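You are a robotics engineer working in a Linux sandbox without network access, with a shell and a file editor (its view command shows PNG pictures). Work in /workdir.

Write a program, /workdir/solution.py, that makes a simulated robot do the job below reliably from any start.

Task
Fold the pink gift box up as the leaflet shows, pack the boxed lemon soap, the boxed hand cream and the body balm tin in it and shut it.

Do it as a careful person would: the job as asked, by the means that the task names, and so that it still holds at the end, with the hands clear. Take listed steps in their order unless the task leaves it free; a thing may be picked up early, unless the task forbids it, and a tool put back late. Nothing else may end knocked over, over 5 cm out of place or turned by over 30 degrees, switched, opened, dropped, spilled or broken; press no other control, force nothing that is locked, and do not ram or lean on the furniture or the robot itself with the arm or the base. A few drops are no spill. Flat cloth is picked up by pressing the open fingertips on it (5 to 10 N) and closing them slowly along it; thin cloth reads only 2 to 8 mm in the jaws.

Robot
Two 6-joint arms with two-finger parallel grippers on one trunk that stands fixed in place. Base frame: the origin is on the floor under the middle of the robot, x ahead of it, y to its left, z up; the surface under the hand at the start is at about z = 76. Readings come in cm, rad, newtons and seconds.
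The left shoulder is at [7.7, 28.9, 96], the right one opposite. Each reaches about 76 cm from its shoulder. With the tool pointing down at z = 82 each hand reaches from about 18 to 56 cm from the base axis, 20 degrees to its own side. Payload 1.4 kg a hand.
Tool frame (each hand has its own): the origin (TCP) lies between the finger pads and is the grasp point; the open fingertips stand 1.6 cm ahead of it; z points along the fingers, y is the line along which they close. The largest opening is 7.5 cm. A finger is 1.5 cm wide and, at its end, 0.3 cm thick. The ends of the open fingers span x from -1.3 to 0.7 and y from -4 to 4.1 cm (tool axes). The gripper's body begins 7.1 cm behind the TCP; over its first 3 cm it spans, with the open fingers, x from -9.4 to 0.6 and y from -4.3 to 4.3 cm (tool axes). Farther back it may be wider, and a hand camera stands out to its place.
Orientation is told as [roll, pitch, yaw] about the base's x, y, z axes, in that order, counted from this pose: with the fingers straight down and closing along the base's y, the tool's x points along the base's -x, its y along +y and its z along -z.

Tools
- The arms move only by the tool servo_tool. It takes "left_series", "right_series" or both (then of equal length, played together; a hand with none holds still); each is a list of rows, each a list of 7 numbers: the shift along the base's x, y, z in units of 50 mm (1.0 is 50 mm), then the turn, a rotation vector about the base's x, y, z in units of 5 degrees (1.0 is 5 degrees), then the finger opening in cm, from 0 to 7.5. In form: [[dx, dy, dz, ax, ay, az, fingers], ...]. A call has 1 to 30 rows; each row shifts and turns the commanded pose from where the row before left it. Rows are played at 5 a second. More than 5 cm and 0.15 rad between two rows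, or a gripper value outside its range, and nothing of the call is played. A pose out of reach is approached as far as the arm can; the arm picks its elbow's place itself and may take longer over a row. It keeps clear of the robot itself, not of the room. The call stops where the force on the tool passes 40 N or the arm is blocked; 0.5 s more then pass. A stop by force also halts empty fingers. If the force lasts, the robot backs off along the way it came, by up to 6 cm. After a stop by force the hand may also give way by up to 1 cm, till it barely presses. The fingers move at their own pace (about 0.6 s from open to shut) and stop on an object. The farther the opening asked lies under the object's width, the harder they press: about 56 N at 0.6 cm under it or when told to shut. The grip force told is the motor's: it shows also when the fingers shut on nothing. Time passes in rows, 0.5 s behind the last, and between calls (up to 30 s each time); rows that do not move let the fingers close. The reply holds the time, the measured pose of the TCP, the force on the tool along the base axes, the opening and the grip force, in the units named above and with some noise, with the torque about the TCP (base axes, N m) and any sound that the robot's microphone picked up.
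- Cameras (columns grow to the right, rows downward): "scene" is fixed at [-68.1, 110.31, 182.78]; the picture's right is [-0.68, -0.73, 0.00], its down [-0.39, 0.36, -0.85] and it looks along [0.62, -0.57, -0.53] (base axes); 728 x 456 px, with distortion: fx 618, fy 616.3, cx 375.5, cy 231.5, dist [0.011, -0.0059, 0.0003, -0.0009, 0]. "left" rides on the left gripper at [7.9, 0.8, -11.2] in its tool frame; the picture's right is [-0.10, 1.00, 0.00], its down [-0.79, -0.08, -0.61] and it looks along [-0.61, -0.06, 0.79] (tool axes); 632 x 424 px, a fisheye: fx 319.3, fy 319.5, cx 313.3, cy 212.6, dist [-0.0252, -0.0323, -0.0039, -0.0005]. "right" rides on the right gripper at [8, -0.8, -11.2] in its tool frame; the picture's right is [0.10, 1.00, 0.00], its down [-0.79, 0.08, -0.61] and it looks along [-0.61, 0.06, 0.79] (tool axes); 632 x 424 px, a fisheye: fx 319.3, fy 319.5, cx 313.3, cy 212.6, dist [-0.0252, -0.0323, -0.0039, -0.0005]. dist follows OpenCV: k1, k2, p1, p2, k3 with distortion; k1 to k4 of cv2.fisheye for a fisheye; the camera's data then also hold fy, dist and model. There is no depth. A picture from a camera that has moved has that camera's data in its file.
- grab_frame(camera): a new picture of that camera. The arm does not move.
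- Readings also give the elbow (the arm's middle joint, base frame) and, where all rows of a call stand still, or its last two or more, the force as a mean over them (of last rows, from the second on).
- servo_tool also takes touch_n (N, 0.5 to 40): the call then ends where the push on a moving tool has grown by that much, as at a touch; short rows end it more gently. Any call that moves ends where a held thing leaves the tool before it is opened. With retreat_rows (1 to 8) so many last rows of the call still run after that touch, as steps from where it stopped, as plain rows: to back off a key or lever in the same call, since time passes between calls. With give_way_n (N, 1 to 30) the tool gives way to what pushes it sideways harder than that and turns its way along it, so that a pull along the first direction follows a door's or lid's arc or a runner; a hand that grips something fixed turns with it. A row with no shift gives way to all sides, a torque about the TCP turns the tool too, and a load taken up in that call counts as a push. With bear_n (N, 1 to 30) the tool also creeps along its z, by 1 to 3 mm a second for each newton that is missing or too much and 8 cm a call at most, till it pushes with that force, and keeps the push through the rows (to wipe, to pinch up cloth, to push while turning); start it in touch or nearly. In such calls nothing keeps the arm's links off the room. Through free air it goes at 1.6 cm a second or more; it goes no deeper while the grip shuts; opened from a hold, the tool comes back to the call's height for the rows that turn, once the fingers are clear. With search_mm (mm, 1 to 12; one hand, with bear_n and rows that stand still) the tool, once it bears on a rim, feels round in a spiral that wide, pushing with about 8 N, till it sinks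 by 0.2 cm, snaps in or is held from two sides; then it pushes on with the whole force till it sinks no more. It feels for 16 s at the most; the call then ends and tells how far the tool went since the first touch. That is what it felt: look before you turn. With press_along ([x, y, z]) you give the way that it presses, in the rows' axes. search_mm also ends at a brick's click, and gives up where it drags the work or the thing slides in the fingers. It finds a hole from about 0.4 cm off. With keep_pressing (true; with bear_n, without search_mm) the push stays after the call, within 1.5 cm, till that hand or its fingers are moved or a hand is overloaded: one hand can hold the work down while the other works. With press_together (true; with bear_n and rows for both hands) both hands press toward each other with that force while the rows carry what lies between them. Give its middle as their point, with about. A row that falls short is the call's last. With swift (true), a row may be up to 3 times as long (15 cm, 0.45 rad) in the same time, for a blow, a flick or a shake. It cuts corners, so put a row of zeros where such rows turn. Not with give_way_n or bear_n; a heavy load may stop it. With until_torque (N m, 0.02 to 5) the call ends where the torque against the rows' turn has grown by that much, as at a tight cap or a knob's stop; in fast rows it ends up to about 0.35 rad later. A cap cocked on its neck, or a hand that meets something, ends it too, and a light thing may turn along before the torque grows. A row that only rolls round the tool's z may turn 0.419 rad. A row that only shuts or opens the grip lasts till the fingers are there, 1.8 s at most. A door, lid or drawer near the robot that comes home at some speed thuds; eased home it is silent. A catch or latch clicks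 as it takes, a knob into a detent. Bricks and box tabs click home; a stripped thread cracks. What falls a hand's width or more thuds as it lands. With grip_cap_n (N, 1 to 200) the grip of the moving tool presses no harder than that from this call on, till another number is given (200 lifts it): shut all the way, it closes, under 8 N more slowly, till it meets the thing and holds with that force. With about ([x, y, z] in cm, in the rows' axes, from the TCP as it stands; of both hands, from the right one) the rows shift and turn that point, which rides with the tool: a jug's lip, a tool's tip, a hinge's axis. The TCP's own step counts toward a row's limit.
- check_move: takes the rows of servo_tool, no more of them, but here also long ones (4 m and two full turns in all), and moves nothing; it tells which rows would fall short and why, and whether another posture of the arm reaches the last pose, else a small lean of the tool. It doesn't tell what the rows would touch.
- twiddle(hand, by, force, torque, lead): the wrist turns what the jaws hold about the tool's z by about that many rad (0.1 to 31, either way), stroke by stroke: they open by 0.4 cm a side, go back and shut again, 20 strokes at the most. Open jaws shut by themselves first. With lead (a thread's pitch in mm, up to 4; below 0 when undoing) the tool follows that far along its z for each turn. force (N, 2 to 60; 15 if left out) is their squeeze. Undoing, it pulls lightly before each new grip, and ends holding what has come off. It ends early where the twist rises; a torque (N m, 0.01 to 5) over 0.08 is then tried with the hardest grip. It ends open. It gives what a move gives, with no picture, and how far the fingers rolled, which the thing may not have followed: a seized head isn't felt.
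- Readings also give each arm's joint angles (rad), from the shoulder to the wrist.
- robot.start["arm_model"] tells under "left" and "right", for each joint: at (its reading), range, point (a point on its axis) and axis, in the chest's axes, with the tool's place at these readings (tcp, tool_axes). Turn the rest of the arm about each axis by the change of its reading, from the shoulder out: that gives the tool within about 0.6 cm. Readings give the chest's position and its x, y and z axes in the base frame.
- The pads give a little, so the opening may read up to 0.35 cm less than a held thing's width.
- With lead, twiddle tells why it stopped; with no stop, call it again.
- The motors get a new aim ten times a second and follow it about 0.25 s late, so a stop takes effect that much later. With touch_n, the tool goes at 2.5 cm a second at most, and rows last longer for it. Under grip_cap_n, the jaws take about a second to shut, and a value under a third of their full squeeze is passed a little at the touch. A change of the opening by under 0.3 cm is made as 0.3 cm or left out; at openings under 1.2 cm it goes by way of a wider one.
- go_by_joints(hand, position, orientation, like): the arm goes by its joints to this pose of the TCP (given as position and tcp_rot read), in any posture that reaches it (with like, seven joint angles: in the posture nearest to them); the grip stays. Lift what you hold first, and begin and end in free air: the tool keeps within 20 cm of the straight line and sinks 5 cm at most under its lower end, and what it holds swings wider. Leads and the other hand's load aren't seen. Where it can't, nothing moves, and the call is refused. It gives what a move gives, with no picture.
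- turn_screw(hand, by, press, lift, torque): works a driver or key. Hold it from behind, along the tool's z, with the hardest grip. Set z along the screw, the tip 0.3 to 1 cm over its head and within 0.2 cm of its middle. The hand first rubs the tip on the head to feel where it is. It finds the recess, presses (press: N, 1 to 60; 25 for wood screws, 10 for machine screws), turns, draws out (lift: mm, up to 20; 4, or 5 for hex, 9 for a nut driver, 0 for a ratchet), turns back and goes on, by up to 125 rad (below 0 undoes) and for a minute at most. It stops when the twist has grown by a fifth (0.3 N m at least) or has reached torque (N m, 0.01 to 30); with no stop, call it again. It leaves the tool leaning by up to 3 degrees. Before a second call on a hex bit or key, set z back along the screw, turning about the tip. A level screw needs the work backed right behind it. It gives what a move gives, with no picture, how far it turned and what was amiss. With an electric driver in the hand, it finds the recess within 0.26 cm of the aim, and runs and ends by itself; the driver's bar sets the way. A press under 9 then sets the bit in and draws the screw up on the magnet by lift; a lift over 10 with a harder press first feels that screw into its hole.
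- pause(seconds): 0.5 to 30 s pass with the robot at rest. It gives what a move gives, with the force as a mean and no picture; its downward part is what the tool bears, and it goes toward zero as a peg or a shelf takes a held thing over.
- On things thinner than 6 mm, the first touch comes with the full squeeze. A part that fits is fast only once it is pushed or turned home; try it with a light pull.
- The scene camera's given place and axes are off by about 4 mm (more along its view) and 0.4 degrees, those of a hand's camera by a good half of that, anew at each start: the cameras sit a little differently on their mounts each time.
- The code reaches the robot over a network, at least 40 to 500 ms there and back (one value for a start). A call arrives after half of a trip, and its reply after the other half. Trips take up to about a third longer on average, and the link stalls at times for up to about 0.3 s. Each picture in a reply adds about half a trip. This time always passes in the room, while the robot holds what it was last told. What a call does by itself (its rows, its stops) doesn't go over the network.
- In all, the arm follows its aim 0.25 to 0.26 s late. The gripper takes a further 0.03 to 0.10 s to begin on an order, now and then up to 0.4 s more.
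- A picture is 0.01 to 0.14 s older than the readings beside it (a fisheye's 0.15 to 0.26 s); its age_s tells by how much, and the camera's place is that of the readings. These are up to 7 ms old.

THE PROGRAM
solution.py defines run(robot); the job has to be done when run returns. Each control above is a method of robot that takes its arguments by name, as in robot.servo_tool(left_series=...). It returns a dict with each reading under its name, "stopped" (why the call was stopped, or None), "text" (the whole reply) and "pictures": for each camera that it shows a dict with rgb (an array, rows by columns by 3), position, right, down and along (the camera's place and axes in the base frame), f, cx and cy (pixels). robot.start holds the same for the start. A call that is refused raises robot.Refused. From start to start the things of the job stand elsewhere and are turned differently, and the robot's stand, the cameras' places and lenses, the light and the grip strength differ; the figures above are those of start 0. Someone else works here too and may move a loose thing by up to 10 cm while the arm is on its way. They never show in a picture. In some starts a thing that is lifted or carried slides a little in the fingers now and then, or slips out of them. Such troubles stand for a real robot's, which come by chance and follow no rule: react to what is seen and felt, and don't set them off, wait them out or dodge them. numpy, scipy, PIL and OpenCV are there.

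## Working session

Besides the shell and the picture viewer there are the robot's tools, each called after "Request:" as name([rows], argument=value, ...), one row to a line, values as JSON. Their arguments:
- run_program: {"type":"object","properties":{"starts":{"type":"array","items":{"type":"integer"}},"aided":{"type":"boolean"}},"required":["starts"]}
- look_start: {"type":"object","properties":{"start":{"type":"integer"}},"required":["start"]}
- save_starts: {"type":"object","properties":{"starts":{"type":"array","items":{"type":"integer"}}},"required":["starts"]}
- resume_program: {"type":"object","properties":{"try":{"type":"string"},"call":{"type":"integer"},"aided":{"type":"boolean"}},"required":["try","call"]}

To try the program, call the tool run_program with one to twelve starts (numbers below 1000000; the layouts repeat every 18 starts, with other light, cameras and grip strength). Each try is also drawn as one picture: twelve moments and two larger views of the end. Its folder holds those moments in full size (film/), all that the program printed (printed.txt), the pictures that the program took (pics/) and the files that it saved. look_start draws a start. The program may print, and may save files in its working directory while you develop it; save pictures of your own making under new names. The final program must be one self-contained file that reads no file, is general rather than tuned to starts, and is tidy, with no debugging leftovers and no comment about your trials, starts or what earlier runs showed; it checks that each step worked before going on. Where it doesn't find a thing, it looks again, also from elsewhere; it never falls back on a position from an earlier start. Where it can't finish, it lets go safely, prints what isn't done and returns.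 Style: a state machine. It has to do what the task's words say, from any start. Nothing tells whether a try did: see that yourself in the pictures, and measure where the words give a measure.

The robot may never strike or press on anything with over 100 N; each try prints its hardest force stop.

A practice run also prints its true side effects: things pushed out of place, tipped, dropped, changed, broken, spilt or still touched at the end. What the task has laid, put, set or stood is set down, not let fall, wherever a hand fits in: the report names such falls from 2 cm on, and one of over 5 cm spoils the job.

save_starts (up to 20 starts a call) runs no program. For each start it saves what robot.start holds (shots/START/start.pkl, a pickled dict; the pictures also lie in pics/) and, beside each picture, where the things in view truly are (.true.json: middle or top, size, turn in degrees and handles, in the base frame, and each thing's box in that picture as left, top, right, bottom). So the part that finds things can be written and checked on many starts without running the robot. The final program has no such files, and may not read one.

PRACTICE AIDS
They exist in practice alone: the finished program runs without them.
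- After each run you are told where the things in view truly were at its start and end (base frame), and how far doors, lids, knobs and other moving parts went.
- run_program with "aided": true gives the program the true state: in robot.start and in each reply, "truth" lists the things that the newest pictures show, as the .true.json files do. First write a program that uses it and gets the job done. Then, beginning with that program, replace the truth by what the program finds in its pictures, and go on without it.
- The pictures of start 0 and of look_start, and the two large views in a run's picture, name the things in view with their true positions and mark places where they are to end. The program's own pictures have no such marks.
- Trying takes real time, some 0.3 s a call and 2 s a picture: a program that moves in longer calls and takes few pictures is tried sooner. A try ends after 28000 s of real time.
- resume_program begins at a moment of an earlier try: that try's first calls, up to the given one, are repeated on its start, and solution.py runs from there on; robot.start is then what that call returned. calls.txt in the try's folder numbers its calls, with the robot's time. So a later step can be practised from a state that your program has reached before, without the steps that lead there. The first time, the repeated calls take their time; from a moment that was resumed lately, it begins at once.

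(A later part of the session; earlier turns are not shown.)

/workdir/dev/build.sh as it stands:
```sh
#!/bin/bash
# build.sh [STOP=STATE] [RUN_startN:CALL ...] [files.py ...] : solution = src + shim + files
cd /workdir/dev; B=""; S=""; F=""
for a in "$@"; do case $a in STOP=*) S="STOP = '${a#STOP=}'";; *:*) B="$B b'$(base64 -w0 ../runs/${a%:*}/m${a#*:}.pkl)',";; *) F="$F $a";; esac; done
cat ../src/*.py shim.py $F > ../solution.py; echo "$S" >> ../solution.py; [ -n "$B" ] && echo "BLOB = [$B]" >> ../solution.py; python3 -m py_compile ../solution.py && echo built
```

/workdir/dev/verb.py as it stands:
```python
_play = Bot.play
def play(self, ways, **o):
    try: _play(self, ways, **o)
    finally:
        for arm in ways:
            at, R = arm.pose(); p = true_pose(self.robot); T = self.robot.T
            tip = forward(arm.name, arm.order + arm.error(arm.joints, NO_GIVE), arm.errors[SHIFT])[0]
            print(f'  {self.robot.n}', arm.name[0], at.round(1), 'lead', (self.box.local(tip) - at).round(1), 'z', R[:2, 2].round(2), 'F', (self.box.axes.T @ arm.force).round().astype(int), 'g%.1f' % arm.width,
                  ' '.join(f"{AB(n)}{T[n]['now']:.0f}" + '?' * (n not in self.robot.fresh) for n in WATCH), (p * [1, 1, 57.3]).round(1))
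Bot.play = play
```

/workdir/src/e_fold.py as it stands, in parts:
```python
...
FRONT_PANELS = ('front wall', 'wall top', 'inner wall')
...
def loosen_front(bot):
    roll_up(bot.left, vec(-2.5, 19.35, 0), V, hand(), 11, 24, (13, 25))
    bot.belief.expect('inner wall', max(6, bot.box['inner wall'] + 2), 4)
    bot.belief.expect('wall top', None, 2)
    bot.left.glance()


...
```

Request:
run_program(starts=[19,27,30,21,29,20], aided=true)

```text
start 19: the program ran to its end; ended at 1608 s after 749 calls; force stops 1, the hardest at 40 N; side effects: none; picture: runs/066_start19/film.png
truly, at the start (base frame, cm): pink gift box middle [25.4, -6.9, 76.1], turned 172.0 degrees; boxed lemon soap middle [49.9, 7.8, 78.3], turned -89.0 degrees; pink gift box inside top [25.3, -7.1, 76.3], turned 172.0 degrees; boxed hand cream middle [49.7, -6.2, 78.3], turned -89.0 degrees; body balm tin middle [49.4, -18.7, 78.2], turned -91.0 degrees; pink gift box inner wall middle [27.8, 9.9, 76.1], turned to -0.0 degrees (shut 90.0, open 0.0); pink gift box left back ear middle [35.3, -19.6, 76.1], turned to 0.0 degrees (shut 90.0, open 0.0); pink gift box wall top middle [27.4, 7.1, 76.1], turned to -0.0 degrees (shut 90.0, open 0.0); pink gift box left lid wing middle [32.7, -30.5, 76.1], turned to 0.0 degrees (shut 90.0, open 0.0); pink gift box front wall middle [27.0, 4.2, 76.1], turned to -0.0 degrees (shut 90.0, open 0.0); pink gift box back wall middle [23.7, -18.0, 76.1], turned to -0.0 degrees (shut 90.0, open 0.0); pink gift box lid middle [22.2, -28.6, 76.1], turned to -0.0 degrees (shut 90.0, open 0.0); pink gift box left front ear middle [38.6, 2.6, 76.1], turned to -0.0 degrees (shut 90.0, open 0.0); pink gift box left side middle [37.0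, -8.6, 76.1], turned to 0.0 degrees (shut 90.0, open 0.0); pink gift box right front ear middle [15.4, 5.9, 76.1], turned to -0.0 degrees (shut 90.0, open 0.0); pink gift box lid flap middle [20.7, -38.7, 76.1], turned to 0.0 degrees (shut 90.0, open 0.0)
truly, at the end (base frame, cm): pink gift box middle [30.6, 10.5, 76.1], turned -179.0 degrees; boxed lemon soap middle [51.5, 8.0, 78.3], turned -87.0 degrees; pink gift box inside top [30.6, 10.3, 76.3], turned -179.0 degrees; boxed hand cream middle [50.4, -6.0, 78.3], turned -90.0 degrees; body balm tin middle [51.5, -18.5, 78.2], turned -90.0 degrees; pink gift box inner wall middle [30.4, 20.1, 81.6], turned to 73.7 degrees (shut 90.0, open 0.0); pink gift box wall top middle [30.3, 22.5, 80.4], turned to 35.7 degrees (shut 90.0, open 0.0); pink gift box right front ear middle [24.2, 18.8, 78.7], turned to 86.9 degrees (shut 90.0, open 0.0); pink gift box front wall middle [30.4, 20.8, 78.1], turned to 50.3 degrees (shut 90.0, open 0.0); pink gift box right side middle [21.4, 10.3, 78.7], turned to 89.1 degrees (shut 90.0, open 0.0); pink gift box left front ear middle [36.9, 19.4, 79.0], turned to 82.4 degrees (shut 90.0, open 0.0); pink gift box left side middle [40.0, 10.7, 78.7], turned to 84.1 degrees (shut 90.0, open 0.0); pink gift box lid flap middle [31.4, -21.7, 76.2], turned to 0.6 degrees (shut 90.0, open 0.0); pink gift box right back ear middle [19.9, -0.3, 78.7], turned to -37.6 degrees (shut 90.0, open 0.0); pink gift box left back ear middle [37.4, 2.1, 79.0], turned to 84.8 degrees (shut 90.0, open 0.0); pink gift box back wall middle [30.9, -0.7, 76.1], turned to -0.0 degrees (shut 90.0, open 0.0)
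truly, parts that move: pink gift box inner wall turns from 90 (shut) to 0 (open) degrees: -0 at the start, -0 to 125.9 on the way, 73.7 at the end; pink gift box left back ear turns from 90 (shut) to 0 (open) degrees: 0 at the start, -20.3 to 147.8 on the way, 84.8 at the end; pink gift box wall top turns from 90 (shut) to 0 (open) degrees: -0 at the start, -0 to 68.8 on the way, 35.7 at the end; pink gift box left lid wing turns from 90 (shut) to 0 (open) degrees: 0 at the start, 0 to 0.1 on the way, 0.1 at the end; pink gift box front wall turns from 90 (shut) to 0 (open) degrees: -0 at the start, -0.2 to 90.8 on the way, 50.3 at the end; pink gift box back wall turns from 90 (shut) to 0 (open) degrees: -0 at the start, -2 to 0.9 on the way, -0 at the end; pink gift box lid turns from 90 (shut) to 0 (open) degrees: -0 at the start, -0.9 to 0.3 on the way, -0 at the end; pink gift box left front ear turns from 90 (shut) to 0 (open) degrees: -0 at the start, -20.4 to 134.1 on the way, 82.4 at the end

start 27: the program ran to its end; ended at 1254 s after 638 calls; force stops 0; side effects: none; picture: runs/066_start27/film.png
truly, at the start (base frame, cm): pink gift box middle [26.3, 5.5, 76.1], turned -175.0 degrees; boxed lemon soap middle [49.7, -7.5, 78.3], turned 83.0 degrees; pink gift box inside top [26.3, 5.3, 76.3], turned -175.0 degrees; boxed hand cream middle [52.0, 6.3, 78.3], turned 83.0 degrees; body balm tin middle [54.0, 18.7, 78.2], turned 81.0 degrees; pink gift box left front ear middle [37.0, 17.7, 76.1], turned to -0.0 degrees (shut 90.0, open 0.0); pink gift box wall top middle [25.1, 19.5, 76.1], turned to -0.0 degrees (shut 90.0, open 0.0); pink gift box front wall middle [25.3, 16.7, 76.1], turned to -0.0 degrees (shut 90.0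, open 0.0); pink gift box inner wall middle [24.9, 22.4, 76.1], turned to -0.0 degrees (shut 90.0, open 0.0); pink gift box back wall middle [27.2, -5.7, 76.1], turned to -0.0 degrees (shut 90.0, open 0.0); pink gift box lid middle [28.1, -16.4, 76.1], turned to 0.0 degrees (shut 90.0, open 0.0); pink gift box left side middle [38.0, 6.5, 76.1], turned to 0.0 degrees (shut 90.0, open 0.0); pink gift box right back ear middle [15.6, -6.6, 76.1], turned to 0.0 degrees (shut 90.0, open 0.0); pink gift box left back ear middle [38.9, -4.7, 76.1], turned to 0.0 degrees (shut 90.0, open 0.0); pink gift box right lid wing middle [17.5, -17.6, 76.1], turned to 0.0 degrees (shut 90.0, open 0.0); pink gift box left lid wing middle [38.8, -15.8, 76.1], turned to 0.0 degrees (shut 90.0, open 0.0)
truly, at the end (base frame, cm): pink gift box middle [33.3, -10.2, 76.2], turned -180.0 degrees; boxed lemon soap middle [51.7, -7.4, 78.3], turned 90.0 degrees; pink gift box inside top [33.3, -10.4, 76.3], turned -180.0 degrees; boxed hand cream middle [52.9, 6.4, 78.3], turned 86.0 degrees; body balm tin middle [54.2, 18.8, 78.2], turned 84.0 degrees; pink gift box lid middle [33.4, -32.2, 76.1], turned to 0.1 degrees (shut 90.0, open 0.0); pink gift box lid flap middle [33.5, -42.4, 76.2], turned to 0.0 degrees (shut 90.0, open 0.0); pink gift box right lid wing middle [22.8, -32.6, 76.2], turned to 0.2 degrees (shut 90.0, open 0.0); pink gift box left lid wing middle [44.1, -32.5, 76.2], turned to 0.3 degrees (shut 90.0, open 0.0); pink gift box inner wall middle [33.3, 5.0, 79.3], turned to 55.9 degrees (shut 90.0, open 0.0); pink gift box right back ear middle [26.7, -18.8, 79.1], turned to 85.1 degrees (shut 90.0, open 0.0); pink gift box back wall middle [33.4, -21.5, 76.2], turned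 to -0.2 degrees (shut 90.0, open 0.0); pink gift box left back ear middle [40.0, -18.8, 79.0], turned to 85.7 degrees (shut 90.0, open 0.0); pink gift box wall top middle [33.3, 3.8, 76.9], turned to 7.5 degrees (shut 90.0, open 0.0); pink gift box right front ear middle [26.7, -1.7, 79.1], turned to 84.8 degrees (shut 90.0, open 0.0); pink gift box front wall middle [33.3, 1.0, 76.5], turned to 7.0 degrees (shut 90.0, open 0.0)
truly, parts that move: pink gift box left front ear turns from 90 (shut) to 0 (open) degrees: -0 at the start, -18.7 to 149.2 on the way, 86.1 at the end; pink gift box wall top turns from 90 (shut) to 0 (open) degrees: -0 at the start, -0 to 26.8 on the way, 7.5 at the end; pink gift box front wall turns from 90 (shut) to 0 (open) degrees: -0 at the start, -0.8 to 38.4 on the way, 7 at the end; pink gift box inner wall turns from 90 (shut) to 0 (open) degrees: -0 at the start, -0.9 to 97.7 on the way, 55.9 at the end; pink gift box back wall turns from 90 (shut) to 0 (open) degrees: -0 at the start, -2.1 to 0.8 on the way, -0.2 at the end; pink gift box lid turns from 90 (shut) to 0 (open) degrees: 0 at the start, -0.3 to 1.7 on the way, 0.1 at the end; pink gift box left side turns from 90 (shut) to 0 (open) degrees: 0 at the start, 0 to 143 on the way, 83.8 at the end; pink gift box right back ear turns from 90 (shut) to 0 (open) degrees: 0 at the start, -10.3 to 149.4 on the way, 85.1 at the end

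start 30: the program ran to its end; ended at 1229 s after 528 calls; force stops 2, the hardest at 40 N; side effects: gb box right dust is still touched; picture: runs/066_start30/film.png
truly, at the start (base frame, cm): pink gift box middle [33.8, -4.4, 76.1], turned 158.0 degrees; boxed lemon soap middle [54.6, -5.2, 78.3], turned -90.0 degrees; pink gift box inside top [33.7, -4.5, 76.3], turned 158.0 degrees; boxed hand cream middle [54.1, -19.2, 78.3], turned -90.0 degrees; body balm tin middle [53.6, -31.7, 78.2], turned -92.0 degrees; pink gift box right front ear middle [27.3, 10.5, 76.1], turned to -0.0 degrees (shut 90.0, open 0.0); pink gift box right side middle [23.0, 0.1, 76.1], turned to 0.0 degrees (shut 90.0, open 0.0); pink gift box front wall middle [38.1, 6.0, 76.1], turned to -0.0 degrees (shut 90.0, open 0.0); pink gift box wall top middle [39.2, 8.7, 76.1], turned to -0.0 degrees (shut 90.0, open 0.0); pink gift box lid middle [25.5, -24.6, 76.1], turned to 0.0 degrees (shut 90.0, open 0.0); pink gift box left lid wing middle [35.2, -29.0, 76.1], turned to 0.0 degrees (shut 90.0, open 0.0); pink gift box inner wall middle [40.3, 11.3, 76.1], turned to -0.0 degrees (shut 90.0, open 0.0); pink gift box back wall middle [29.5, -14.8, 76.1], turned to -0.0 degrees (shut 90.0, open 0.0); pink gift box left back ear middle [40.4, -19.2, 76.1], turned to 0.0 degrees (shut 90.0, open 0.0); pink gift box lid flap middle [21.6, -34.1, 76.1], turned to 0.0 degrees (shut 90.0, open 0.0); pink gift box right back ear middle [18.7, -10.2, 76.1], turned to 0.0 degrees (shut 90.0, open 0.0)
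truly, at the end (base frame, cm): pink gift box middle [36.1, -2.0, 76.1], turned 154.0 degrees; boxed lemon soap middle [54.8, -5.2, 78.3], turned -91.0 degrees; pink gift box inside top [36.1, -2.2, 76.3], turned 154.0 degrees; boxed hand cream middle [54.2, -19.2, 78.3], turned -91.0 degrees; body balm tin middle [53.6, -31.7, 78.2], turned -93.0 degrees; pink gift box right front ear middle [34.2, 8.2, 78.8], turned to 89.6 degrees (shut 90.0, open 0.0); pink gift box right side middle [27.9, 2.1, 78.7], turned to 89.0 degrees (shut 90.0, open 0.0); pink gift box wall top middle [39.9, 5.5, 81.3], turned to 85.9 degrees (shut 90.0, open 0.0); pink gift box front wall middle [40.0, 5.7, 78.7], turned to 89.4 degrees (shut 90.0, open 0.0); pink gift box inner wall middle [39.7, 5.1, 78.8], turned to 93.3 degrees (shut 90.0, open 0.0); gift box leaflet middle [39.2, 43.9, 89.3], turned -100.0 degrees; pink gift box right back ear middle [26.7, -6.8, 78.7], turned to 87.0 degrees (shut 90.0, open 0.0); pink gift box left front ear middle [45.5, 2.7, 78.8], turned to 89.6 degrees (shut 90.0, open 0.0); pink gift box lid flap middle [24.6, -25.4, 92.0], turned to 1.0 degrees (shut 90.0, open 0.0); pink gift box right lid wing middle [18.3, -14.0, 85.3], turned to 1.4 degrees (shut 90.0, open 0.0); pink gift box back wall middle [31.4, -11.5, 77.9], turned to 42.5 degrees (shut 90.0, open 0.0)
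truly, parts that move: pink gift box right front ear turns from 90 (shut) to 0 (open) degrees: -0 at the start, -21.6 to 151.4 on the way, 89.6 at the end; pink gift box right side turns from 90 (shut) to 0 (open) degrees: 0 at the start, 0 to 144.1 on the way, 89 at the end; pink gift box front wall turns from 90 (shut) to 0 (open) degrees: -0 at the start, -0.2 to 91.8 on the way, 89.4 at the end; pink gift box wall top turns from 90 (shut) to 0 (open) degrees: -0 at the start, -0.1 to 86.7 on the way, 85.9 at the end; pink gift box lid turns from 90 (shut) to 0 (open) degrees: 0 at the start, -1.2 to 13 on the way, -1.2 at the end; pink gift box left lid wing turns from 90 (shut) to 0 (open) degrees: 0 at the start, 0 to 0.1 on the way, 0.1 at the end; pink gift box inner wall turns from 90 (shut) to 0 (open) degrees: -0 at the start, -1.5 to 125.9 on the way, 93.3 at the end; pink gift box back wall turns from 90 (shut) to 0 (open) degrees: -0 at the start, -2.1 to 44.6 on the way, 42.5 at the end

start 21: the program ran to its end; ended at 1161 s after 562 calls; force stops 1, the hardest at 40 N; side effects: none; picture: runs/066_start21/film.png
truly, at the start (base frame, cm): pink gift box middle [26.9, 4.2, 76.1], turned -155.0 degrees; boxed lemon soap middle [50.9, 14.9, 78.3], turned -80.0 degrees; pink gift box inside top [27.0, 4.0, 76.3], turned -155.0 degrees; boxed hand cream middle [52.8, 1.1, 78.3], turned -80.0 degrees; body balm tin middle [54.4, -11.3, 78.2], turned -82.0 degrees; pink gift box left front ear middle [32.9, 19.3, 76.1], turned to -0.0 degrees (shut 90.0, open 0.0); pink gift box front wall middle [22.2, 14.4, 76.1], turned to -0.0 degrees (shut 90.0, open 0.0); pink gift box left side middle [37.6, 9.1, 76.1], turned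 to 0.0 degrees (shut 90.0, open 0.0); pink gift box wall top middle [21.0, 17.0, 76.1], turned to -0.0 degrees (shut 90.0, open 0.0); pink gift box inner wall middle [19.8, 19.6, 76.1], turned to -0.0 degrees (shut 90.0, open 0.0); pink gift box right back ear middle [21.0, -10.9, 76.1], turned to 0.0 degrees (shut 90.0, open 0.0); pink gift box back wall middle [31.6, -6.0, 76.1], turned to -0.0 degrees (shut 90.0, open 0.0); pink gift box right lid wing middle [26.6, -20.5, 76.1], turned to 0.0 degrees (shut 90.0, open 0.0); pink gift box lid middle [36.1, -15.7, 76.1], turned to 0.0 degrees (shut 90.0, open 0.0); pink gift box left back ear middle [42.2, -1.1, 76.1], turned to 0.0 degrees (shut 90.0, open 0.0); pink gift box right side middle [16.3, -0.7, 76.1], turned to 0.0 degrees (shut 90.0, open 0.0)
truly, at the end (base frame, cm): pink gift box middle [32.7, -4.0, 76.1], turned -177.0 degrees; boxed lemon soap middle [30.6, -7.9, 77.6], turned 4.0 degrees; pink gift box inside top [32.7, -4.1, 76.3], turned -177.0 degrees; boxed hand cream middle [37.6, -3.5, 77.6], turned 93.0 degrees; body balm tin middle [29.4, -0.1, 77.5], turned -48.0 degrees; pink gift box wall top middle [32.2, 4.4, 81.3], turned to 84.4 degrees (shut 90.0, open 0.0); pink gift box right front ear middle [25.9, 4.0, 78.7], turned to 89.6 degrees (shut 90.0, open 0.0); pink gift box front wall middle [32.1, 4.7, 78.7], turned to 89.5 degrees (shut 90.0, open 0.0); pink gift box inner wall middle [32.2, 4.0, 78.8], turned to 94.8 degrees (shut 90.0, open 0.0); pink gift box lid middle [33.3, -13.9, 88.0], turned to 53.0 degrees (shut 90.0, open 0.0); pink gift box lid flap middle [33.0, -9.9, 96.0], turned to 74.3 degrees (shut 90.0, open 0.0); pink gift box right lid wing middle [24.4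, -12.4, 87.9], turned to 88.4 degrees (shut 90.0, open 0.0); pink gift box left lid wing middle [41.8, -11.4, 87.9], turned to 89.9 degrees (shut 90.0, open 0.0); pink gift box back wall middle [33.3, -14.2, 78.1], turned to 50.7 degrees (shut 90.0, open 0.0); pink gift box right side middle [23.5, -4.5, 78.7], turned to 89.8 degrees (shut 90.0, open 0.0); pink gift box right back ear middle [26.9, -12.8, 78.7], turned to 87.1 degrees (shut 90.0, open 0.0)
truly, parts that move: pink gift box left front ear turns from 90 (shut) to 0 (open) degrees: -0 at the start, -27.9 to 149.1 on the way, 89.6 at the end; pink gift box front wall turns from 90 (shut) to 0 (open) degrees: -0 at the start, -0.9 to 90.6 on the way, 89.5 at the end; pink gift box left side turns from 90 (shut) to 0 (open) degrees: 0 at the start, 0 to 146.4 on the way, 88.9 at the end; pink gift box wall top turns from 90 (shut) to 0 (open) degrees: -0 at the start, -0 to 86 on the way, 84.4 at the end; pink gift box inner wall turns from 90 (shut) to 0 (open) degrees: -0 at the start, -1.4 to 126.1 on the way, 94.8 at the end; pink gift box right back ear turns from 90 (shut) to 0 (open) degrees: 0 at the start, -16.7 to 149.9 on the way, 87.1 at the end; pink gift box back wall turns from 90 (shut) to 0 (open) degrees: -0 at the start, -1.9 to 90.5 on the way, 50.7 at the end; pink gift box right lid wing turns from 90 (shut) to 0 (open) degrees: 0 at the start, -1.7 to 153.6 on the way, 88.4 at the end

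start 29: the program ran to its end; ended at 1337 s after 700 calls; force stops 3, the hardest at 40 N; side effects: none; picture: runs/066_start29/film.png
truly, at the start (base frame, cm): pink gift box middle [30.2, -13.5, 76.1], turned -169.0 degrees; boxed lemon soap middle [53.9, 2.3, 78.3], turned -89.0 degrees; pink gift box inside top [30.2, -13.7, 76.3], turned -169.0 degrees; boxed hand cream middle [53.7, -11.7, 78.3], turned -89.0 degrees; body balm tin middle [53.5, -24.2, 78.2], turned -91.0 degrees; pink gift box wall top middle [27.6, 0.3, 76.1], turned to -0.0 degrees (shut 90.0, open 0.0); pink gift box inner wall middle [27.0, 3.1, 76.1], turned to -0.0 degrees (shut 90.0, open 0.0); pink gift box front wall middle [28.1, -2.5, 76.1], turned to -0.0 degrees (shut 90.0, open 0.0); pink gift box right front ear middle [16.6, -4.7, 76.1], turned to -0.0 degrees (shut 90.0, open 0.0); pink gift box left front ear middle [39.6, -0.3, 76.1], turned to -0.0 degrees (shut 90.0, open 0.0); pink gift box back wall middle [32.3, -24.6, 76.1], turned to -0.0 degrees (shut 90.0, open 0.0); pink gift box right back ear middle [20.8, -26.7, 76.1], turned to 0.0 degrees (shut 90.0, open 0.0); pink gift box lid middle [34.3, -35.1, 76.1], turned to 0.0 degrees (shut 90.0, open 0.0); pink gift box left back ear middle [43.8, -22.3, 76.1], turned to 0.0 degrees (shut 90.0, open 0.0); pink gift box right side middle [18.7, -15.7, 76.1], turned to 0.0 degrees (shut 90.0, open 0.0); pink gift box left side middle [41.7, -11.3, 76.1], turned to 0.0 degrees (shut 90.0, open 0.0)
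truly, at the end (base frame, cm): pink gift box wall top middle [33.2, 2.5, 81.3], turned to 84.7 degrees (shut 90.0, open 0.0); pink gift box right front ear middle [27.0, 2.4, 78.7], turned to 89.6 degrees (shut 90.0, open 0.0); pink gift box front wall middle [33.2, 2.9, 78.7], turned to 89.5 degrees (shut 90.0, open 0.0); pink gift box inner wall middle [33.2, 2.1, 78.8], turned to 94.4 degrees (shut 90.0, open 0.0); pink gift box lid flap middle [33.2, 1.7, 78.8], turned to 87.4 degrees (shut 90.0, open 0.0); gift box leaflet middle [37.8, 42.2, 89.3], turned -75.0 degrees; pink gift box back wall middle [33.5, -14.6, 78.7], turned to 88.5 degrees (shut 90.0, open 0.0); pink gift box right side middle [24.2, -6.0, 78.7], turned to 90.5 degrees (shut 90.0, open 0.0); pink gift box right lid wing middle [24.6, -6.3, 79.1], turned to 89.3 degrees (shut 90.0, open 0.0); pink gift box lid middle [33.4, -6.5, 81.1], turned to 92.5 degrees (shut 90.0, open 0.0); pink gift box left side middle [42.5, -5.6, 78.7], turned to 89.4 degrees (shut 90.0, open 0.0); eye pencil middle [61.9, -16.8, 83.5], turned -89.0 degrees; gift board middle [53.7, -10.3, 76.5], turned -91.0 degrees; lip crayon middle [64.4, -16.7, 82.7], turned -91.0 degrees; blusher brush middle [66.4, -17.1, 83.3], turned -89.0 degrees; liner brush middle [69.5, -18.4, 84.7], turned -89.0 degrees
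truly, parts that move: pink gift box wall top turns from 90 (shut) to 0 (open) degrees: -0 at the start, -0 to 87.4 on the way, 84.7 at the end; pink gift box inner wall turns from 90 (shut) to 0 (open) degrees: -0 at the start, -1.5 to 126.7 on the way, 94.4 at the end; pink gift box front wall turns from 90 (shut) to 0 (open) degrees: -0 at the start, -0.3 to 90.6 on the way, 89.5 at the end; pink gift box right front ear turns from 90 (shut) to 0 (open) degrees: -0 at the start, -28.3 to 150.2 on the way, 89.6 at the end; pink gift box left front ear turns from 90 (shut) to 0 (open) degrees: -0 at the start, -25 to 149.9 on the way, 89.6 at the end; pink gift box back wall turns from 90 (shut) to 0 (open) degrees: -0 at the start, -2.1 to 90.5 on the way, 88.5 at the end; pink gift box right back ear turns from 90 (shut) to 0 (open) degrees: 0 at the start, -28.2 to 149.6 on the way, 89.5 at the end; pink gift box lid turns from 90 (shut) to 0 (open) degrees: 0 at the start, -0.9 to 92.5 on the way, 92.5 at the end

start 20: the program ran to its end; ended at 1025 s after 530 calls; force stops 0; side effects: none; picture: runs/066_start20/film.png
truly, at the start (base frame, cm): pink gift box middle [34.8, 12.8, 76.1], turned -177.0 degrees; boxed lemon soap middle [56.8, -17.3, 78.3], turned 91.0 degrees; pink gift box inside top [34.8, 12.6, 76.3], turned -177.0 degrees; boxed hand cream middle [57.0, -3.3, 78.3], turned 91.0 degrees; body balm tin middle [57.2, 9.2, 78.2], turned 89.0 degrees; pink gift box front wall middle [34.3, 24.0, 76.1], turned to -0.0 degrees (shut 90.0, open 0.0); pink gift box wall top middle [34.2, 26.9, 76.1], turned to -0.0 degrees (shut 90.0, open 0.0); pink gift box lid middle [35.9, -9.1, 76.1], turned to 0.0 degrees (shut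 90.0, open 0.0); pink gift box right lid wing middle [25.2, -10.0, 76.1], turned to 0.0 degrees (shut 90.0, open 0.0); pink gift box inner wall middle [34.0, 29.7, 76.1], turned to -0.0 degrees (shut 90.0, open 0.0); pink gift box lid flap middle [36.3, -19.4, 76.1], turned to 0.0 degrees (shut 90.0, open 0.0); pink gift box right front ear middle [22.6, 23.5, 76.1], turned to -0.0 degrees (shut 90.0, open 0.0); pink gift box back wall middle [35.4, 1.6, 76.1], turned to -0.0 degrees (shut 90.0, open 0.0); pink gift box left front ear middle [46.0, 24.6, 76.1], turned to -0.0 degrees (shut 90.0, open 0.0); pink gift box right side middle [23.1, 12.2, 76.1], turned to 0.0 degrees (shut 90.0, open 0.0); pink gift box right back ear middle [23.7, 1.1, 76.1], turned to 0.0 degrees (shut 90.0, open 0.0)
truly, at the end (base frame, cm): pink gift box middle [32.9, -1.8, 76.1], turned -179.0 degrees; pink gift box wall top middle [32.7, 6.6, 81.3], turned to 85.9 degrees (shut 90.0, open 0.0); pink gift box right front ear middle [26.5, 6.4, 78.7], turned to 89.6 degrees (shut 90.0, open 0.0); pink gift box front wall middle [32.7, 6.9, 78.7], turned to 89.5 degrees (shut 90.0, open 0.0); pink gift box inner wall middle [32.7, 6.2, 78.8], turned to 93.3 degrees (shut 90.0, open 0.0); pink gift box lid flap middle [32.7, 5.7, 78.9], turned to 86.6 degrees (shut 90.0, open 0.0); pink gift box right side middle [23.7, -2.0, 78.7], turned to 90.1 degrees (shut 90.0, open 0.0); pink gift box right lid wing middle [24.2, -2.4, 79.2], turned to 88.7 degrees (shut 90.0, open 0.0); pink gift box lid middle [32.9, -2.5, 81.2], turned to 93.1 degrees (shut 90.0, open 0.0); pink gift box back wall middle [33.1, -10.5, 78.7], turned to 87.6 degrees (shut 90.0, open 0.0); pink gift box left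 lid wing middle [41.6, -1.9, 79.2], turned to 90.3 degrees (shut 90.0, open 0.0); pink gift box right back ear middle [26.8, -10.3, 78.7], turned to 89.5 degrees (shut 90.0, open 0.0); pink gift box left side middle [42.1, -1.5, 78.7], turned to 89.4 degrees (shut 90.0, open 0.0); gift box leaflet middle [46.0, 54.8, 89.3], turned -93.0 degrees; rubber mallet middle [63.0, -43.5, 78.9], turned 2.0 degrees
truly, parts that move: pink gift box front wall turns from 90 (shut) to 0 (open) degrees: -0 at the start, -1.2 to 91.4 on the way, 89.5 at the end; pink gift box wall top turns from 90 (shut) to 0 (open) degrees: -0 at the start, -0.1 to 87.8 on the way, 85.9 at the end; pink gift box lid turns from 90 (shut) to 0 (open) degrees: 0 at the start, -2.2 to 93.1 on the way, 93.1 at the end; pink gift box right lid wing turns from 90 (shut) to 0 (open) degrees: 0 at the start, -0.4 to 153.5 on the way, 88.7 at the end; pink gift box inner wall turns from 90 (shut) to 0 (open) degrees: -0 at the start, -1.6 to 125 on the way, 93.3 at the end; pink gift box lid flap turns from 90 (shut) to 0 (open) degrees: 0 at the start, -15.2 to 118.8 on the way, 86.6 at the end; pink gift box right front ear turns from 90 (shut) to 0 (open) degrees: -0 at the start, -21 to 149.7 on the way, 89.6 at the end; pink gift box back wall turns from 90 (shut) to 0 (open) degrees: -0 at the start, -1.9 to 90.5 on the way, 87.6 at the end
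```

```bash
cd /workdir
grep -v "look@" runs/066_start19/log.txt | cut -c1-118 | sed -n '/## SIDES/,$p' | head -150
```

```text
## SIDES @16 t43  [25.4 -6.9 -8. ]
> drag_blank right 7.0 [ 6.2 -0.4  0. ] @16 t43
  =  [29.3 -6.7 -9. ]
> loosen_side 1 @24 t53
  = Fs8 [29.7 -6.7 -9. ]
> loosen_side 1 @37 t81
  = Fs13 [29.4 -6.7 -9. ]
> lift_side 1 @50 t106
  ? Fs 44/45 sd1.5 50/53
  = Fs53 [29.3 -6.7 -9. ]
> crease_side 1 @68 t135
  ? Fs 65/65 sd0.5 84/84
  = Fs84 Ffe-7 Fbe-7 [29.3 -6.7 -9. ]
> carry_box 1 [ 37.5 -12.    0. ] @79 t155
  = Fs85 Ffe-7 Fbe-3 [ 37.1 -11.1   0. ]
> loosen_side -1 @94 t183
  TEXT 102 left hand out of reach, approached as far as the arm can: row 3 (row 3: the arm would meet the robot's body
Setback: an arm fell short of its place.
## RECOVER @102 t198 Fs85 Ffe-7 Fbe-3? Ns2 [ 37.  -11.1   0. ]
  TEXT 105 left hand out of reach, approached as far as the arm can: row 1 (row 1: the arm would meet the robot's body
While letting go: an arm fell short of its place.
  TEXT 106 left hand out of reach, approached as far as the arm can: row 1 (row 1: the arm would meet the robot's body
While letting go: an arm fell short of its place.
  TEXT 107 left hand out of reach, approached as far as the arm can: row 1 (row 1: the arm would meet the robot's body
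Setback: an arm fell short of its place.
  TEXT 110 left hand out of reach, approached as far as the arm can: row 1 (row 1: the arm would meet the robot's body
While letting go: an arm fell short of its place.
  TEXT 111 left hand out of reach, approached as far as the arm can: row 1 (row 1: the arm would meet the robot's body
While letting go: an arm fell short of its place.
## SIDES @118 t227 Fs85 Ffe-5 Fbe-5? Ns1 Nw1? [36.7 -7.2 -2. ]
> carry_box 1 [ 38.5 -10.    0. ] @118 t227
  = Fs87 Ffe-2 Fbe-5 Ns1? Nw1? [38.6 -9.6  1. ]
> loosen_side -1 @133 t259
  TEXT 141 stopped in row 4 (left hand): the arm was blocked (hand on something outside); the commanded pose is now th
Setback: stopped in row 4 (left hand): the arm was blocked (hand on something outside); the commanded pose is now the 
## RECOVER @141 t285 Fs86 Ffe-3 Fbe-5? Ns3 Nw1 [38.6 -9.5  1. ]
## SIDES @150 t309 Fs86 Ffe-3 Fbe-5 Ns2 Nw1? [38.5 -9.5  1. ]
> loosen_side -1 @150 t309
  = Fs84 Ffe-5 Fbe-5? Ns4 Nw2 [38.1 -9.6  1. ]
> lift_side -1 @165 t341
  ? Ns 43/43 sd2.0 2/4
  = Fs84 Ffe-5 Fbe-5 Ns4 Nw2? [38.1 -9.6  1. ]
> carry_box 1 [38.5 -8.   0. ] @185 t379
  = Fs84 Ffe-5 Fbe-5 Ns4? Nw2? [38.5 -8.4  0. ]
> loosen_side -1 @199 t410
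  = Fs84 Ffe-5 Fbe-5? Ns8 Nw2 [38.4 -8.4  0. ]
> carry_box 1 [38.5 -8.   0. ] @215 t452
  = Fs84 Ffe-6 Fbe-6 Ns8? Nw2? [38.6 -8.3  0. ]
> carry_box 1 [38.5 -8.   0. ] @230 t484
  = Fs84 Ffe-6 Fbe-6 Ns8? Nw2? [38.9 -7.9  0. ]
> carry_box 1 [38.5 -8.   0. ] @243 t506
  = Fs84 Ffe-6 Fbe-6 Ns8? Nw2? [38.9 -7.9  0. ]
> carry_box 1 [38.5 -8.   0. ] @256 t529
  = Fs84 Ffe-6 Fbe-6 Ns8? Nw2? [38.8 -7.9  0. ]
> carry_box 1 [38.5 -8.   0. ] @269 t551
  = Fs84 Ffe-6 Fbe-6 Ns8? Nw2? [38.8 -7.8  0. ]
> carry_box 1 [38.5 -8.   0. ] @281 t571
  = Fs84 Ffe-6 Fbe-6 Ns8? Nw2? [38.9 -7.7  0. ]
> loosen_side -1 @294 t592
  = Fs84 Ffe-6 Fbe-6? Ns11 Nw2 [38.9 -7.8  0. ]
> lift_side -1 @310 t635
  ? Ns 27/39 sd1.2 58/60
  = Fs84 Ffe-6 Fbe-6 Ns60 Nw2? [39.  -7.7  0. ]
> crease_side -1 @331 t673
  ? Ns 43/48 sd0.4 90/92
  = Fs84 Ffe-6 Fbe-6 Ns92 Nfe-38 Nbe-38 Nw2? [39.  -7.7  0. ]
## EARS @342 t692 Fs84 Ffe-6 Fbe-6 Ns92 Nfe-38 Nbe-38 Nw2? [39.  -7.7  0. ]
> carry_box -1 [ 34.5 -10.4   0. ] @342 t692
  = Fs84 Ffe-6 Fbe-6? Ns89 Nfe-38 Nbe-38 Nw2? [ 34.9 -11.1   0. ]
> turn_ear -1 1 151 @358 t717
Setback: the fingers missed the near front ear.
## RECOVER @368 t738 Fs84? Ffe-6? Fbe-6 Ns82 Nfe-32 Nbe-38 Nw1 [ 34.9 -11.1   0. ]
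## EARS @377 t763 Fs84 Ffe-6 Fbe-6? Ns82 Nfe-32 Nbe-38? Nw1? [ 34.9 -11.1   0. ]
> turn_ear -1 1 151 @377 t763
  ? Nfe 8/9 sd1.0 87/87
  = Fs84? Ffe-6? Fbe-6 Ns89 Nfe87 Nbe-38 Nw1 [ 34.9 -11.1   0. ]
> turn_ear 1 1 151 @393 t801
  ? Ffe 12/12 sd0.6 77/78
  = Fs82 Ffe78 Fbe-6 Ns89? Nfe87 Nbe-38 Nw1 [ 33.9 -11.1   5. ]
> turn_ear 1 1 135 @407 t829
  ? Ffe 9/17 sd0.7 91/79
  = Fs84 Ffe79 Fbe-6 Ns89? Nfe87 Nbe-38 Nw1 [ 34.  -11.1   5. ]
> turn_ear -1 -1 151 @418 t850
Setback: the fingers missed the near back ear.
## RECOVER @428 t872 Fs84 Ffe79 Fbe-6? Ns89 Nfe87 Nbe-38 Nw1 [ 33.8 -11.2   5. ]
## EARS @437 t896 Fs84 Ffe79 Fbe-6? Ns89 Nfe87 Nbe-38 Nw1? [ 33.8 -11.6   5. ]
> turn_ear 1 1 135 @437 t896
  ? Ffe 9/17 sd0.7 91/80
  = Fs84 Ffe80 Fbe-6 Ns89? Nfe87 Nbe-38 Nw1 [ 33.9 -11.6   5. ]
> turn_ear -1 -1 151 @452 t933
Setback: the fingers missed the near back ear.
## RECOVER @462 t956 Fs84 Ffe80 Fbe-6? Ns89 Nfe87 Nbe-38 Nw1 [ 33.8 -11.7   5. ]
## EARS @471 t980 Fs84 Ffe80 Fbe-6? Ns89 Nfe87 Nbe-38 Nw1? [ 33.9 -12.2   5. ]
> turn_ear -1 -1 151 @471 t980
Setback: the fingers missed the near back ear.
## RECOVER @479 t998 Fs84 Ffe80 Fbe-6? Ns89 Nfe87 Nbe-38 Nw1 [ 33.9 -12.2   5. ]
## EARS @488 t1023 Fs84 Ffe80 Fbe-6? Ns89 Nfe87 Nbe-38? Nw1 [ 33.9 -12.8   5. ]
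> carry_box -1 [ 33.5 -10.4   0. ] @488 t1023
  = Fs84 Ffe80 Fbe-6? Ns90 Nfe87 Nbe-38 Nw1? [ 33.4 -10.6   0. ]
> turn_ear 1 -1 151 @502 t1041
  ? Fbe 14/15 sd0.8 85/86
  = wt1 Fs84 Ffe80 Fbe86 Ns90 Nfe87 Nbe-38 Nw1? [ 33.4 -10.6   0. ]
## FRONT_WALL @517 t1075 wt1 Fs84 Ffe80 Fbe86 Ns90 Nfe87 Nbe-38 Nw1? [ 33.4 -10.6   0. ]
> loosen_front @517 t1075
  = wt7 iw2 Fs84 Ffe79 Fbe86? Ns90 Nfe87 Nbe-38? Nw1 [ 34.8 -10.6  -2. ]
> loosen_front @530 t1107
  = wt10 iw4 Fs84 Ffe79 Fbe86? Ns90 Nfe87 Nbe-38? Nw1 [ 34.8 -10.5  -2. ]
> prefold_front @543 t1133
  ? iw 48/50 sd4.2 48/49
  = fw28 wt11 iw49 Fs81 Ffe80 Fbe85 Ns90 Nfe87 Nbe-38 Nw1? [ 34.8 -10.4  -2. ]
> roll_front @565 t1180
> click_front @588 t1211
  ? fw 23/26 sd2.1 52/52
  = fw52 wt36 iw74 Fs84 Ffe83 Fbe85 Ns90 Nfe87 Nbe-38 Nw1? [ 34.7 -10.5  -2. ]
  = fw52 wt36 iw74 Fs84 Ffe83 Fbe85 Ns90 Nfe87 Nbe-38 Nw1? [ 34.7 -10.5  -2. ]
> roll_front @598 t1225
  TEXT 618 stopped in row 2 (left hand): the held thing left the tool; the commanded pose is now the measured one
  TEXT 620 stopped in row 2 (left hand): the held thing left the tool; the commanded pose is now the measured one
> click_front @623 t1259
  TEXT 630 stopped in row 1 (left hand): the force on the tool passed its limit at 40 N (the readings are from after t
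Setback: stopped in row 1 (left hand): the force on the tool passed its limit at 40 N (the readings are from after the
## RECOVER @630 t1268 fw88 wt52 iw101 Fs88 Ffe89 Fbe85 Ns89 Nfe90 Nbe-38 Nw1? [34.5 -9.5 -1. ]
  TEXT 632 stopped in row 10 (left hand): the held thing left the tool; the commanded pose is now the measured one
While letting go: a place is out of the left arm's reach.
## FRONT_WALL @646 t1316 fw50 wt36 iw74 Fs84 Ffe82 Fbe85 Ns89 Nfe87 Nbe-38 Nw1? [30.6 10.5  1. ]
> carry_box 1 [ 31.5 -10.4   0. ] @646 t1316
Setback: a place is out of the right arm's reach.
## RECOVER @647 t1320 fw50 wt36 iw74 Fs84 Ffe82 Fbe85 Ns89 Nfe87 Nbe-38 Nw1? [30.6 10.5  1. ]
## FRONT_WALL @652 t1330 fw50 wt36 iw74 Fs84 Ffe82 Fbe85 Ns89 Nfe87 Nbe-38 Nw1? [30.6 10.5  1. ]
> carry_box 1 [ 31.5 -10.4   0. ] @652 t1330
Setback: a place is out of the right arm's reach.
## RECOVER @653 t1336 fw50 wt36 iw74 Fs84 Ffe82 Fbe85 Ns89 Nfe87 Nbe-38 Nw1? [30.6 10.5  1. ]
## FRONT_WALL @658 t1347 fw50 wt36 iw74 Fs84 Ffe82 Fbe85 Ns89 Nfe87 Nbe-38 Nw1? [30.6 10.5  1. ]
> carry_box 1 [ 31.5 -10.4   0. ] @658 t1347
Setback: a place is out of the right arm's reach.
## RECOVER @659 t1355 fw50 wt36 iw74 Fs84 Ffe82 Fbe85 Ns89 Nfe87 Nbe-38 Nw1? [30.6 10.5  1. ]
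## FRONT_WALL @664 t1365 fw50 wt36 iw74 Fs84 Ffe82 Fbe85 Ns89 Nfe87 Nbe-38 Nw1? [30.6 10.5  1. ]
> carry_box 1 [ 31.5 -10.4   0. ] @664 t1365
Setback: a place is out of the right arm's reach.
## RECOVER @665 t1373 fw50 wt36 iw74 Fs84 Ffe82 Fbe85 Ns89 Nfe87 Nbe-38 Nw1? [30.6 10.5  1. ]
## FRONT_WALL @670 t1384 fw50 wt36 iw74 Fs84 Ffe82 Fbe85 Ns89 Nfe87 Nbe-38 Nw1? [30.6 10.5  1. ]
> carry_box 1 [ 31.5 -10.4   0. ] @670 t1384
Setback: a place is out of the right arm's reach.
## RECOVER @671 t1392 fw50 wt36 iw74 Fs84 Ffe82 Fbe85 Ns89 Nfe87 Nbe-38 Nw1? [30.6 10.5  1. ]
## FRONT_WALL @676 t1402 fw50 wt36 iw74 Fs84 Ffe82 Fbe85 Ns89 Nfe87 Nbe-38 Nw1? [30.6 10.5  1. ]
> carry_box 1 [ 31.5 -10.4   0. ] @676 t1402
Setback: a place is out of the right arm's reach.
## RECOVER @677 t1410 fw50 wt36 iw74 Fs84 Ffe82 Fbe85 Ns89 Nfe87 Nbe-38 Nw1? [30.6 10.5  1. ]
## FRONT_WALL @682 t1420 fw50 wt36 iw74 Fs84 Ffe82 Fbe85 Ns89 Nfe87 Nbe-38 Nw1? [30.6 10.5  1. ]
> carry_box 1 [ 31.5 -10.4   0. ] @682 t1420
```

```bash
cd /workdir; f(){ grep -v "look@" runs/066_start$1/log.txt | sed -n "/## $2/,\$p" | sed -E 's/ (Fs|Ffe|Fbe|Ns|Nfe|Nbe)(8[4-9]|9[0-2])\??//g' | cut -c1-130 | head -$3; echo ------; }; f 27 FRONT_WALL 36; f 30 BACK_WALL 40; f 21 LID 30
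```

```text
## FRONT_WALL @355 t695 wt1 Ns82 [ 33.7 -10.    3. ]
> carry_box -1 [ 33.5 -10.4   0. ] @355 t695
  = wt1 Ns82 [33.2 -9.8  0. ]
> loosen_front @368 t712
  = wt1 Ns82 [33.1 -9.2  0. ]
> loosen_front @381 t742
  = wt1 Ns82 [33.  -8.7  0. ]
> carry_box -1 [ 33.5 -10.4   0. ] @394 t769
  = wt1 Ns82 [ 33.2 -10.    0. ]
> loosen_front @407 t785
  = wt1 Ns82 [33.2 -9.2  0. ]
> prefold_front @419 t813
Setback: the fingers missed the inner wall.
## RECOVER @432 t839 Ns82 [33.2 -9.2  0. ]
## FRONT_WALL @442 t864 Ns82 [33.2 -9.2  0. ]
> loosen_front @442 t864
  = wt1 Ns82 [33.1 -8.9  0. ]
> loosen_front @456 t894
  = wt1 Ns82 [33.1 -8.2  1. ]
> prefold_front @470 t922
Setback: the fingers missed the inner wall.
## RECOVER @484 t948 Ns82 [33.1 -8.1  1. ]
## FRONT_WALL @494 t974 Ns82 [33.1 -8.1  1. ]
> loosen_front @494 t974
  = wt1 Ns82 [32.9 -7.5  1. ]
> carry_box -1 [ 33.5 -10.4   0. ] @506 t1001
  = wt1 Ns82 [33.4 -9.9  0. ]
> loosen_front @520 t1018
  = Fs83 Ns82 [33.3 -9.2  1. ]
> prefold_front @532 t1047
Setback: the fingers missed the inner wall.
## RECOVER @546 t1074 wt8 iw12 Fs83 Ns82 [33.3 -9.2  1. ]
## FRONT_WALL @556 t1099 wt8 iw12 Fs83 Ns82 [33.3 -9.2  1. ]
> loosen_front @556 t1099
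  = wt7 iw12 Fs83 Ns82 [33.3 -8.7  1. ]
> carry_box -1 [ 33.5 -10.4   0. ] @570 t1129
------
## BACK_WALL @447 t1030 fw89 wt86 iw93 [ 32. -11.   0.]
> carry_box -1 [34. -7.  0.] @447 t1030
  = fw89 wt86 iw93 [33.8 -7.1  0. ]
> raise_lid @460 t1048
> hold_tray @460 t1048
  = fw89 wt86 iw93 [33.9 -7.2 -1. ]
  ? bw 12/23 sd2.6 39/-2
  = fw89 wt86 iw93 bw-2? f1 [34.  -6.8  0. ]
## WINGS @473 t1084 fw89 wt86 iw93 bw-2? f1 [34.  -6.8  0. ]
> hold_tray [ 34.  -3. -28.] 12 @474 t1090
  = fw89 wt86 iw93 bw39 f1 [ 34.1  -3.2 -28. ]
> fold_wing -1 @478 t1095
  TEXT 480 right hand out of reach, approached as far as the arm can: row 15 (row 15: the arm would meet the robot's body; short b
Setback: an arm fell short of its place.
## RECOVER @480 t1107 fw89 wt86 iw93 bw39 f1 [ 34.2  -3.2 -28. ]
While letting go: a place is out of the right arm's reach.
## WINGS @492 t1148 fw89 wt86 iw93 bw43? l-1? f1 [ 34.8  -2.3 -30. ]
> hold_tray [ 34.9  -2.8 -28.4] 12 @492 t1148
  = fw89 wt86 iw93 bw38 l-1? f1 [ 35.4  -2.  -29. ]
> fold_wing -1 @501 t1165
  TEXT 502 right hand out of reach, approached as far as the arm can: row 29 (row 29: the arm can't take that pose from this postu
Setback: an arm fell short of its place.
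## RECOVER @502 t1174 fw89 wt86 iw93 bw38 l-1? f1? Nw1 [ 35.4  -2.  -29. ]
While letting go: the right arm is at the end of a joint.
Setback: the right arm is at the end of a joint.
While letting go: a place is out of the right arm's reach.
While letting go: the right arm is at the end of a joint.
Setback: the right arm is at the end of a joint.
While letting go: a place is out of the right arm's reach.
While letting go: the right arm is at the end of a joint.
Setback: the right arm is at the end of a joint.
While letting go: a place is out of the right arm's reach.
While letting go: the right arm is at the end of a joint.
Setback: the right arm is at the end of a joint.
While letting go: a place is out of the right arm's reach.
While letting go: the right arm is at the end of a joint.
Setback: the right arm is at the end of a joint.
While letting go: a place is out of the right arm's reach.
While letting go: the right arm is at the end of a joint.
Setback: the right arm is at the end of a joint.
------
## LID @513 t1057 fw90 wt85 iw94 bw37 f56 Fw91? Nw89? [33.1 -2.1 -3. ]
> shut_lid @513 t1057
  ? l 77/132 sd1.6 55/57
  = fw90 wt84 iw95 bw76 l57 f74 Fw90 Nw88 [32.9 -3.9  4. ]
> shut_lid @544 t1114
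Setback: the box is not where it was.
## RECOVER @551 t1128 fw90 wt84 iw95 bw52 l53 f74 Fw90 Nw88 [32.9 -3.9  4. ]
## LID @561 t1156 fw90 wt84 iw95 bw51? l53 f74 Fw90 Nw88 [32.7 -4.   3. ]
END DONE calls 562 sim 1161 real 971 fw90 wt84 iw95 bw51 l53 f74 Fw90 Nw88
------
```

```bash
cd /workdir; for s in 20 21 27 29 30; do echo "== $s"; grep -E "Setback|While|UNSEEN|FORCE|Stopped" runs/066_start$s/log.txt | cut -c1-130 | head -14; done; grep -h "^  ? " runs/066_start*/log.txt | awk '{split($5,a,"/"); if ((a[1]-a[2])^2>16) print}' | tr '\n' ';'
```

```text
== 20
  ? Ffe 0/12 sd8.0 55/87 UNSEEN
Setback: the far front ear is not seen.
  ? Nw 1/4 sd7.9 55/89 UNSEEN
Setback: the near wing is not seen.
  ? Nw 0/0 sd10.3 55/89 UNSEEN
== 21
Setback: stopped in row 7 (right hand): the force on the tool passed its limit at 40 N (the readings are from after the stop); the
  ? Ffe 0/12 sd8.0 55/87 UNSEEN
Setback: the far front ear is not seen.
  ? Fw 4/5 sd1.7 94/91 UNSEEN
Setback: the far wing is not seen.
Setback: the box is not where it was.
== 27
Setback: an arm fell short of its place.
While letting go: an arm fell short of its place.
  ? Ffe 3/17 sd1.1 87/86 UNSEEN
Setback: the far front ear is not seen.
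  ? Fbe 7/17 sd1.0 87/87 UNSEEN
Setback: the far back ear is not seen.
Setback: the fingers missed the inner wall.
Setback: the fingers missed the inner wall.
Setback: the fingers missed the inner wall.
Stopped: loosen_front was tried 9 times. Not done: the front wall is rolled over the ears and locked; the back wall is up; the win
== 29
Setback: stopped in row 5 (left hand): the force on the tool passed its limit at 40 N (the readings are from after the stop); the 
While letting go: a place is out of the left arm's reach.
Setback: stopped in row 4 (right hand): the force on the tool passed its limit at 40 N (the readings are from after the stop); the
  ? Nfe 3/9 sd1.1 88/87 UNSEEN
Setback: the near front ear is not seen.
  ? Ffe 0/12 sd8.0 55/87 UNSEEN
Setback: the far front ear is not seen.
  ? Fbe 7/17 sd1.0 86/86 UNSEEN
Setback: the far back ear is not seen.
  FORCE 402 [32. 26.]
Setback: stopped in row 1 (left hand): the force on the tool passed its limit at 40 N (the readings are from after the stop); the 
  ? Nw 1/12 sd7.0 58/89 UNSEEN
Setback: the near wing is not seen.
  ? Nw 0/0 sd9.6 58/89 UNSEEN
== 30
Setback: stopped in row 1 (left hand): the force on the tool passed its limit at 40 N (the readings are from after the stop); the 
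Setback: stopped in row 5 (left hand): the force on the tool passed its limit at 40 N (the readings are from after the stop); the 
While letting go: a place is out of the left arm's reach.
  ? Nfe 0/9 sd8.0 55/88 UNSEEN
Setback: the near front ear is not seen.
Setback: an arm fell short of its place.
While letting go: a place is out of the right arm's reach.
Setback: an arm fell short of its place.
While letting go: the right arm is at the end of a joint.
Setback: the right arm is at the end of a joint.
While letting go: a place is out of the right arm's reach.
While letting go: the right arm is at the end of a joint.
Setback: the right arm is at the end of a joint.
While letting go: a place is out of the right arm's reach.
  ? Ffe 9/17 sd0.7 91/79;  ? Ffe 9/17 sd0.7 91/80;  ? Ffe 0/12 sd8.0 55/87 UNSEEN;  ? bw 11/23 sd2.7 39/-2;  ? Nw 1/4 sd7.9 55/89 UNSEEN;  ? Nw 0/0 sd10.3 55/89 UNSEEN;  ? Ffe 0/12 sd8.0 55/87 UNSEEN;  ? iw 48/48 sd4.2 51/56;  ? bw 13/24 sd2.6 40/-2;  ? Nw 6/8 sd1.6 96/89;  ? Ffe 0/12 sd8.0 55/87 UNSEEN;  ? bw 14/24 sd2.7 42/-2;  ? Nw 1/12 sd7.0 58/89 UNSEEN;  ? Nw 0/0 sd9.6 58/89 UNSEEN;  ? Fw 0/8 sd8.0 55/91 UNSEEN;  ? Nfe 0/9 sd8.0 55/88 UNSEEN;  ? bw 12/23 sd2.6 39/-2;
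```

```bash
cd /workdir/dev; cat > e38.py <<'E'
def main(job):
    global WATCH
    WATCH = FRONT_PANELS[1:]
    loosen_front(job.bot)
E
./build.sh 066_start27:368 verb.py e38.py; grep -A4 "loosen_front @368" ../runs/066_start27/log.txt; for s in 21 29 30; do grep -B8 "passed its limit" ../runs/066_start$s/log.txt | grep -E "^>|TEXT" | cut -c1-90; done
```

```text
built
> loosen_front @368 t712
  look@370 l 178/216 s1 e[-0.2 -0.2  0. ] 
  look@381 l 145/159 s6 e[-0.3 -0.3  0.3] iw3/-1
  = wt1 Fs84 Ffe86 Fbe87? Ns82 Nfe86 Nbe86? [33.1 -9.2  0. ]
> loosen_front @381 t742
> loosen_side -1 @117 t240
> lift_side -1 @132 t269
  TEXT 136 stopped in row 7 (right hand): the force on the tool passed its limit at 40 N (
> carry_box 1 [ 37.5 -10.   -5. ] @98 t189
> loosen_side -1 @111 t209
  TEXT 124 stopped in row 5 (left hand): the force on the tool passed its limit at 40 N (t
> carry_box -1 [ 33.5 -10.4   0. ] @165 t315
> turn_ear -1 1 151 @181 t338
  TEXT 190 stopped in row 4 (right hand): the force on the tool passed its limit at 40 N (
> roll_front @371 t753
  TEXT 389 stopped in row 4 (left hand): the held thing left the tool; the commanded pose 
  TEXT 393 stopped in row 2 (left hand): the held thing left the tool; the commanded pose 
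> click_front @396 t786
  TEXT 403 stopped in row 1 (left hand): the force on the tool passed its limit at 40 N (t
> carry_box 1 [ 38.5  -8.  -10. ] @76 t182
> loosen_side -1 @91 t209
  TEXT 99 stopped in row 1 (left hand): the force on the tool passed its limit at 40 N (th
> carry_box 1 [ 37.5 -12.   -5. ] @135 t301
> loosen_side -1 @148 t320
  TEXT 159 stopped in row 5 (left hand): the force on the tool passed its limit at 40 N (t
```

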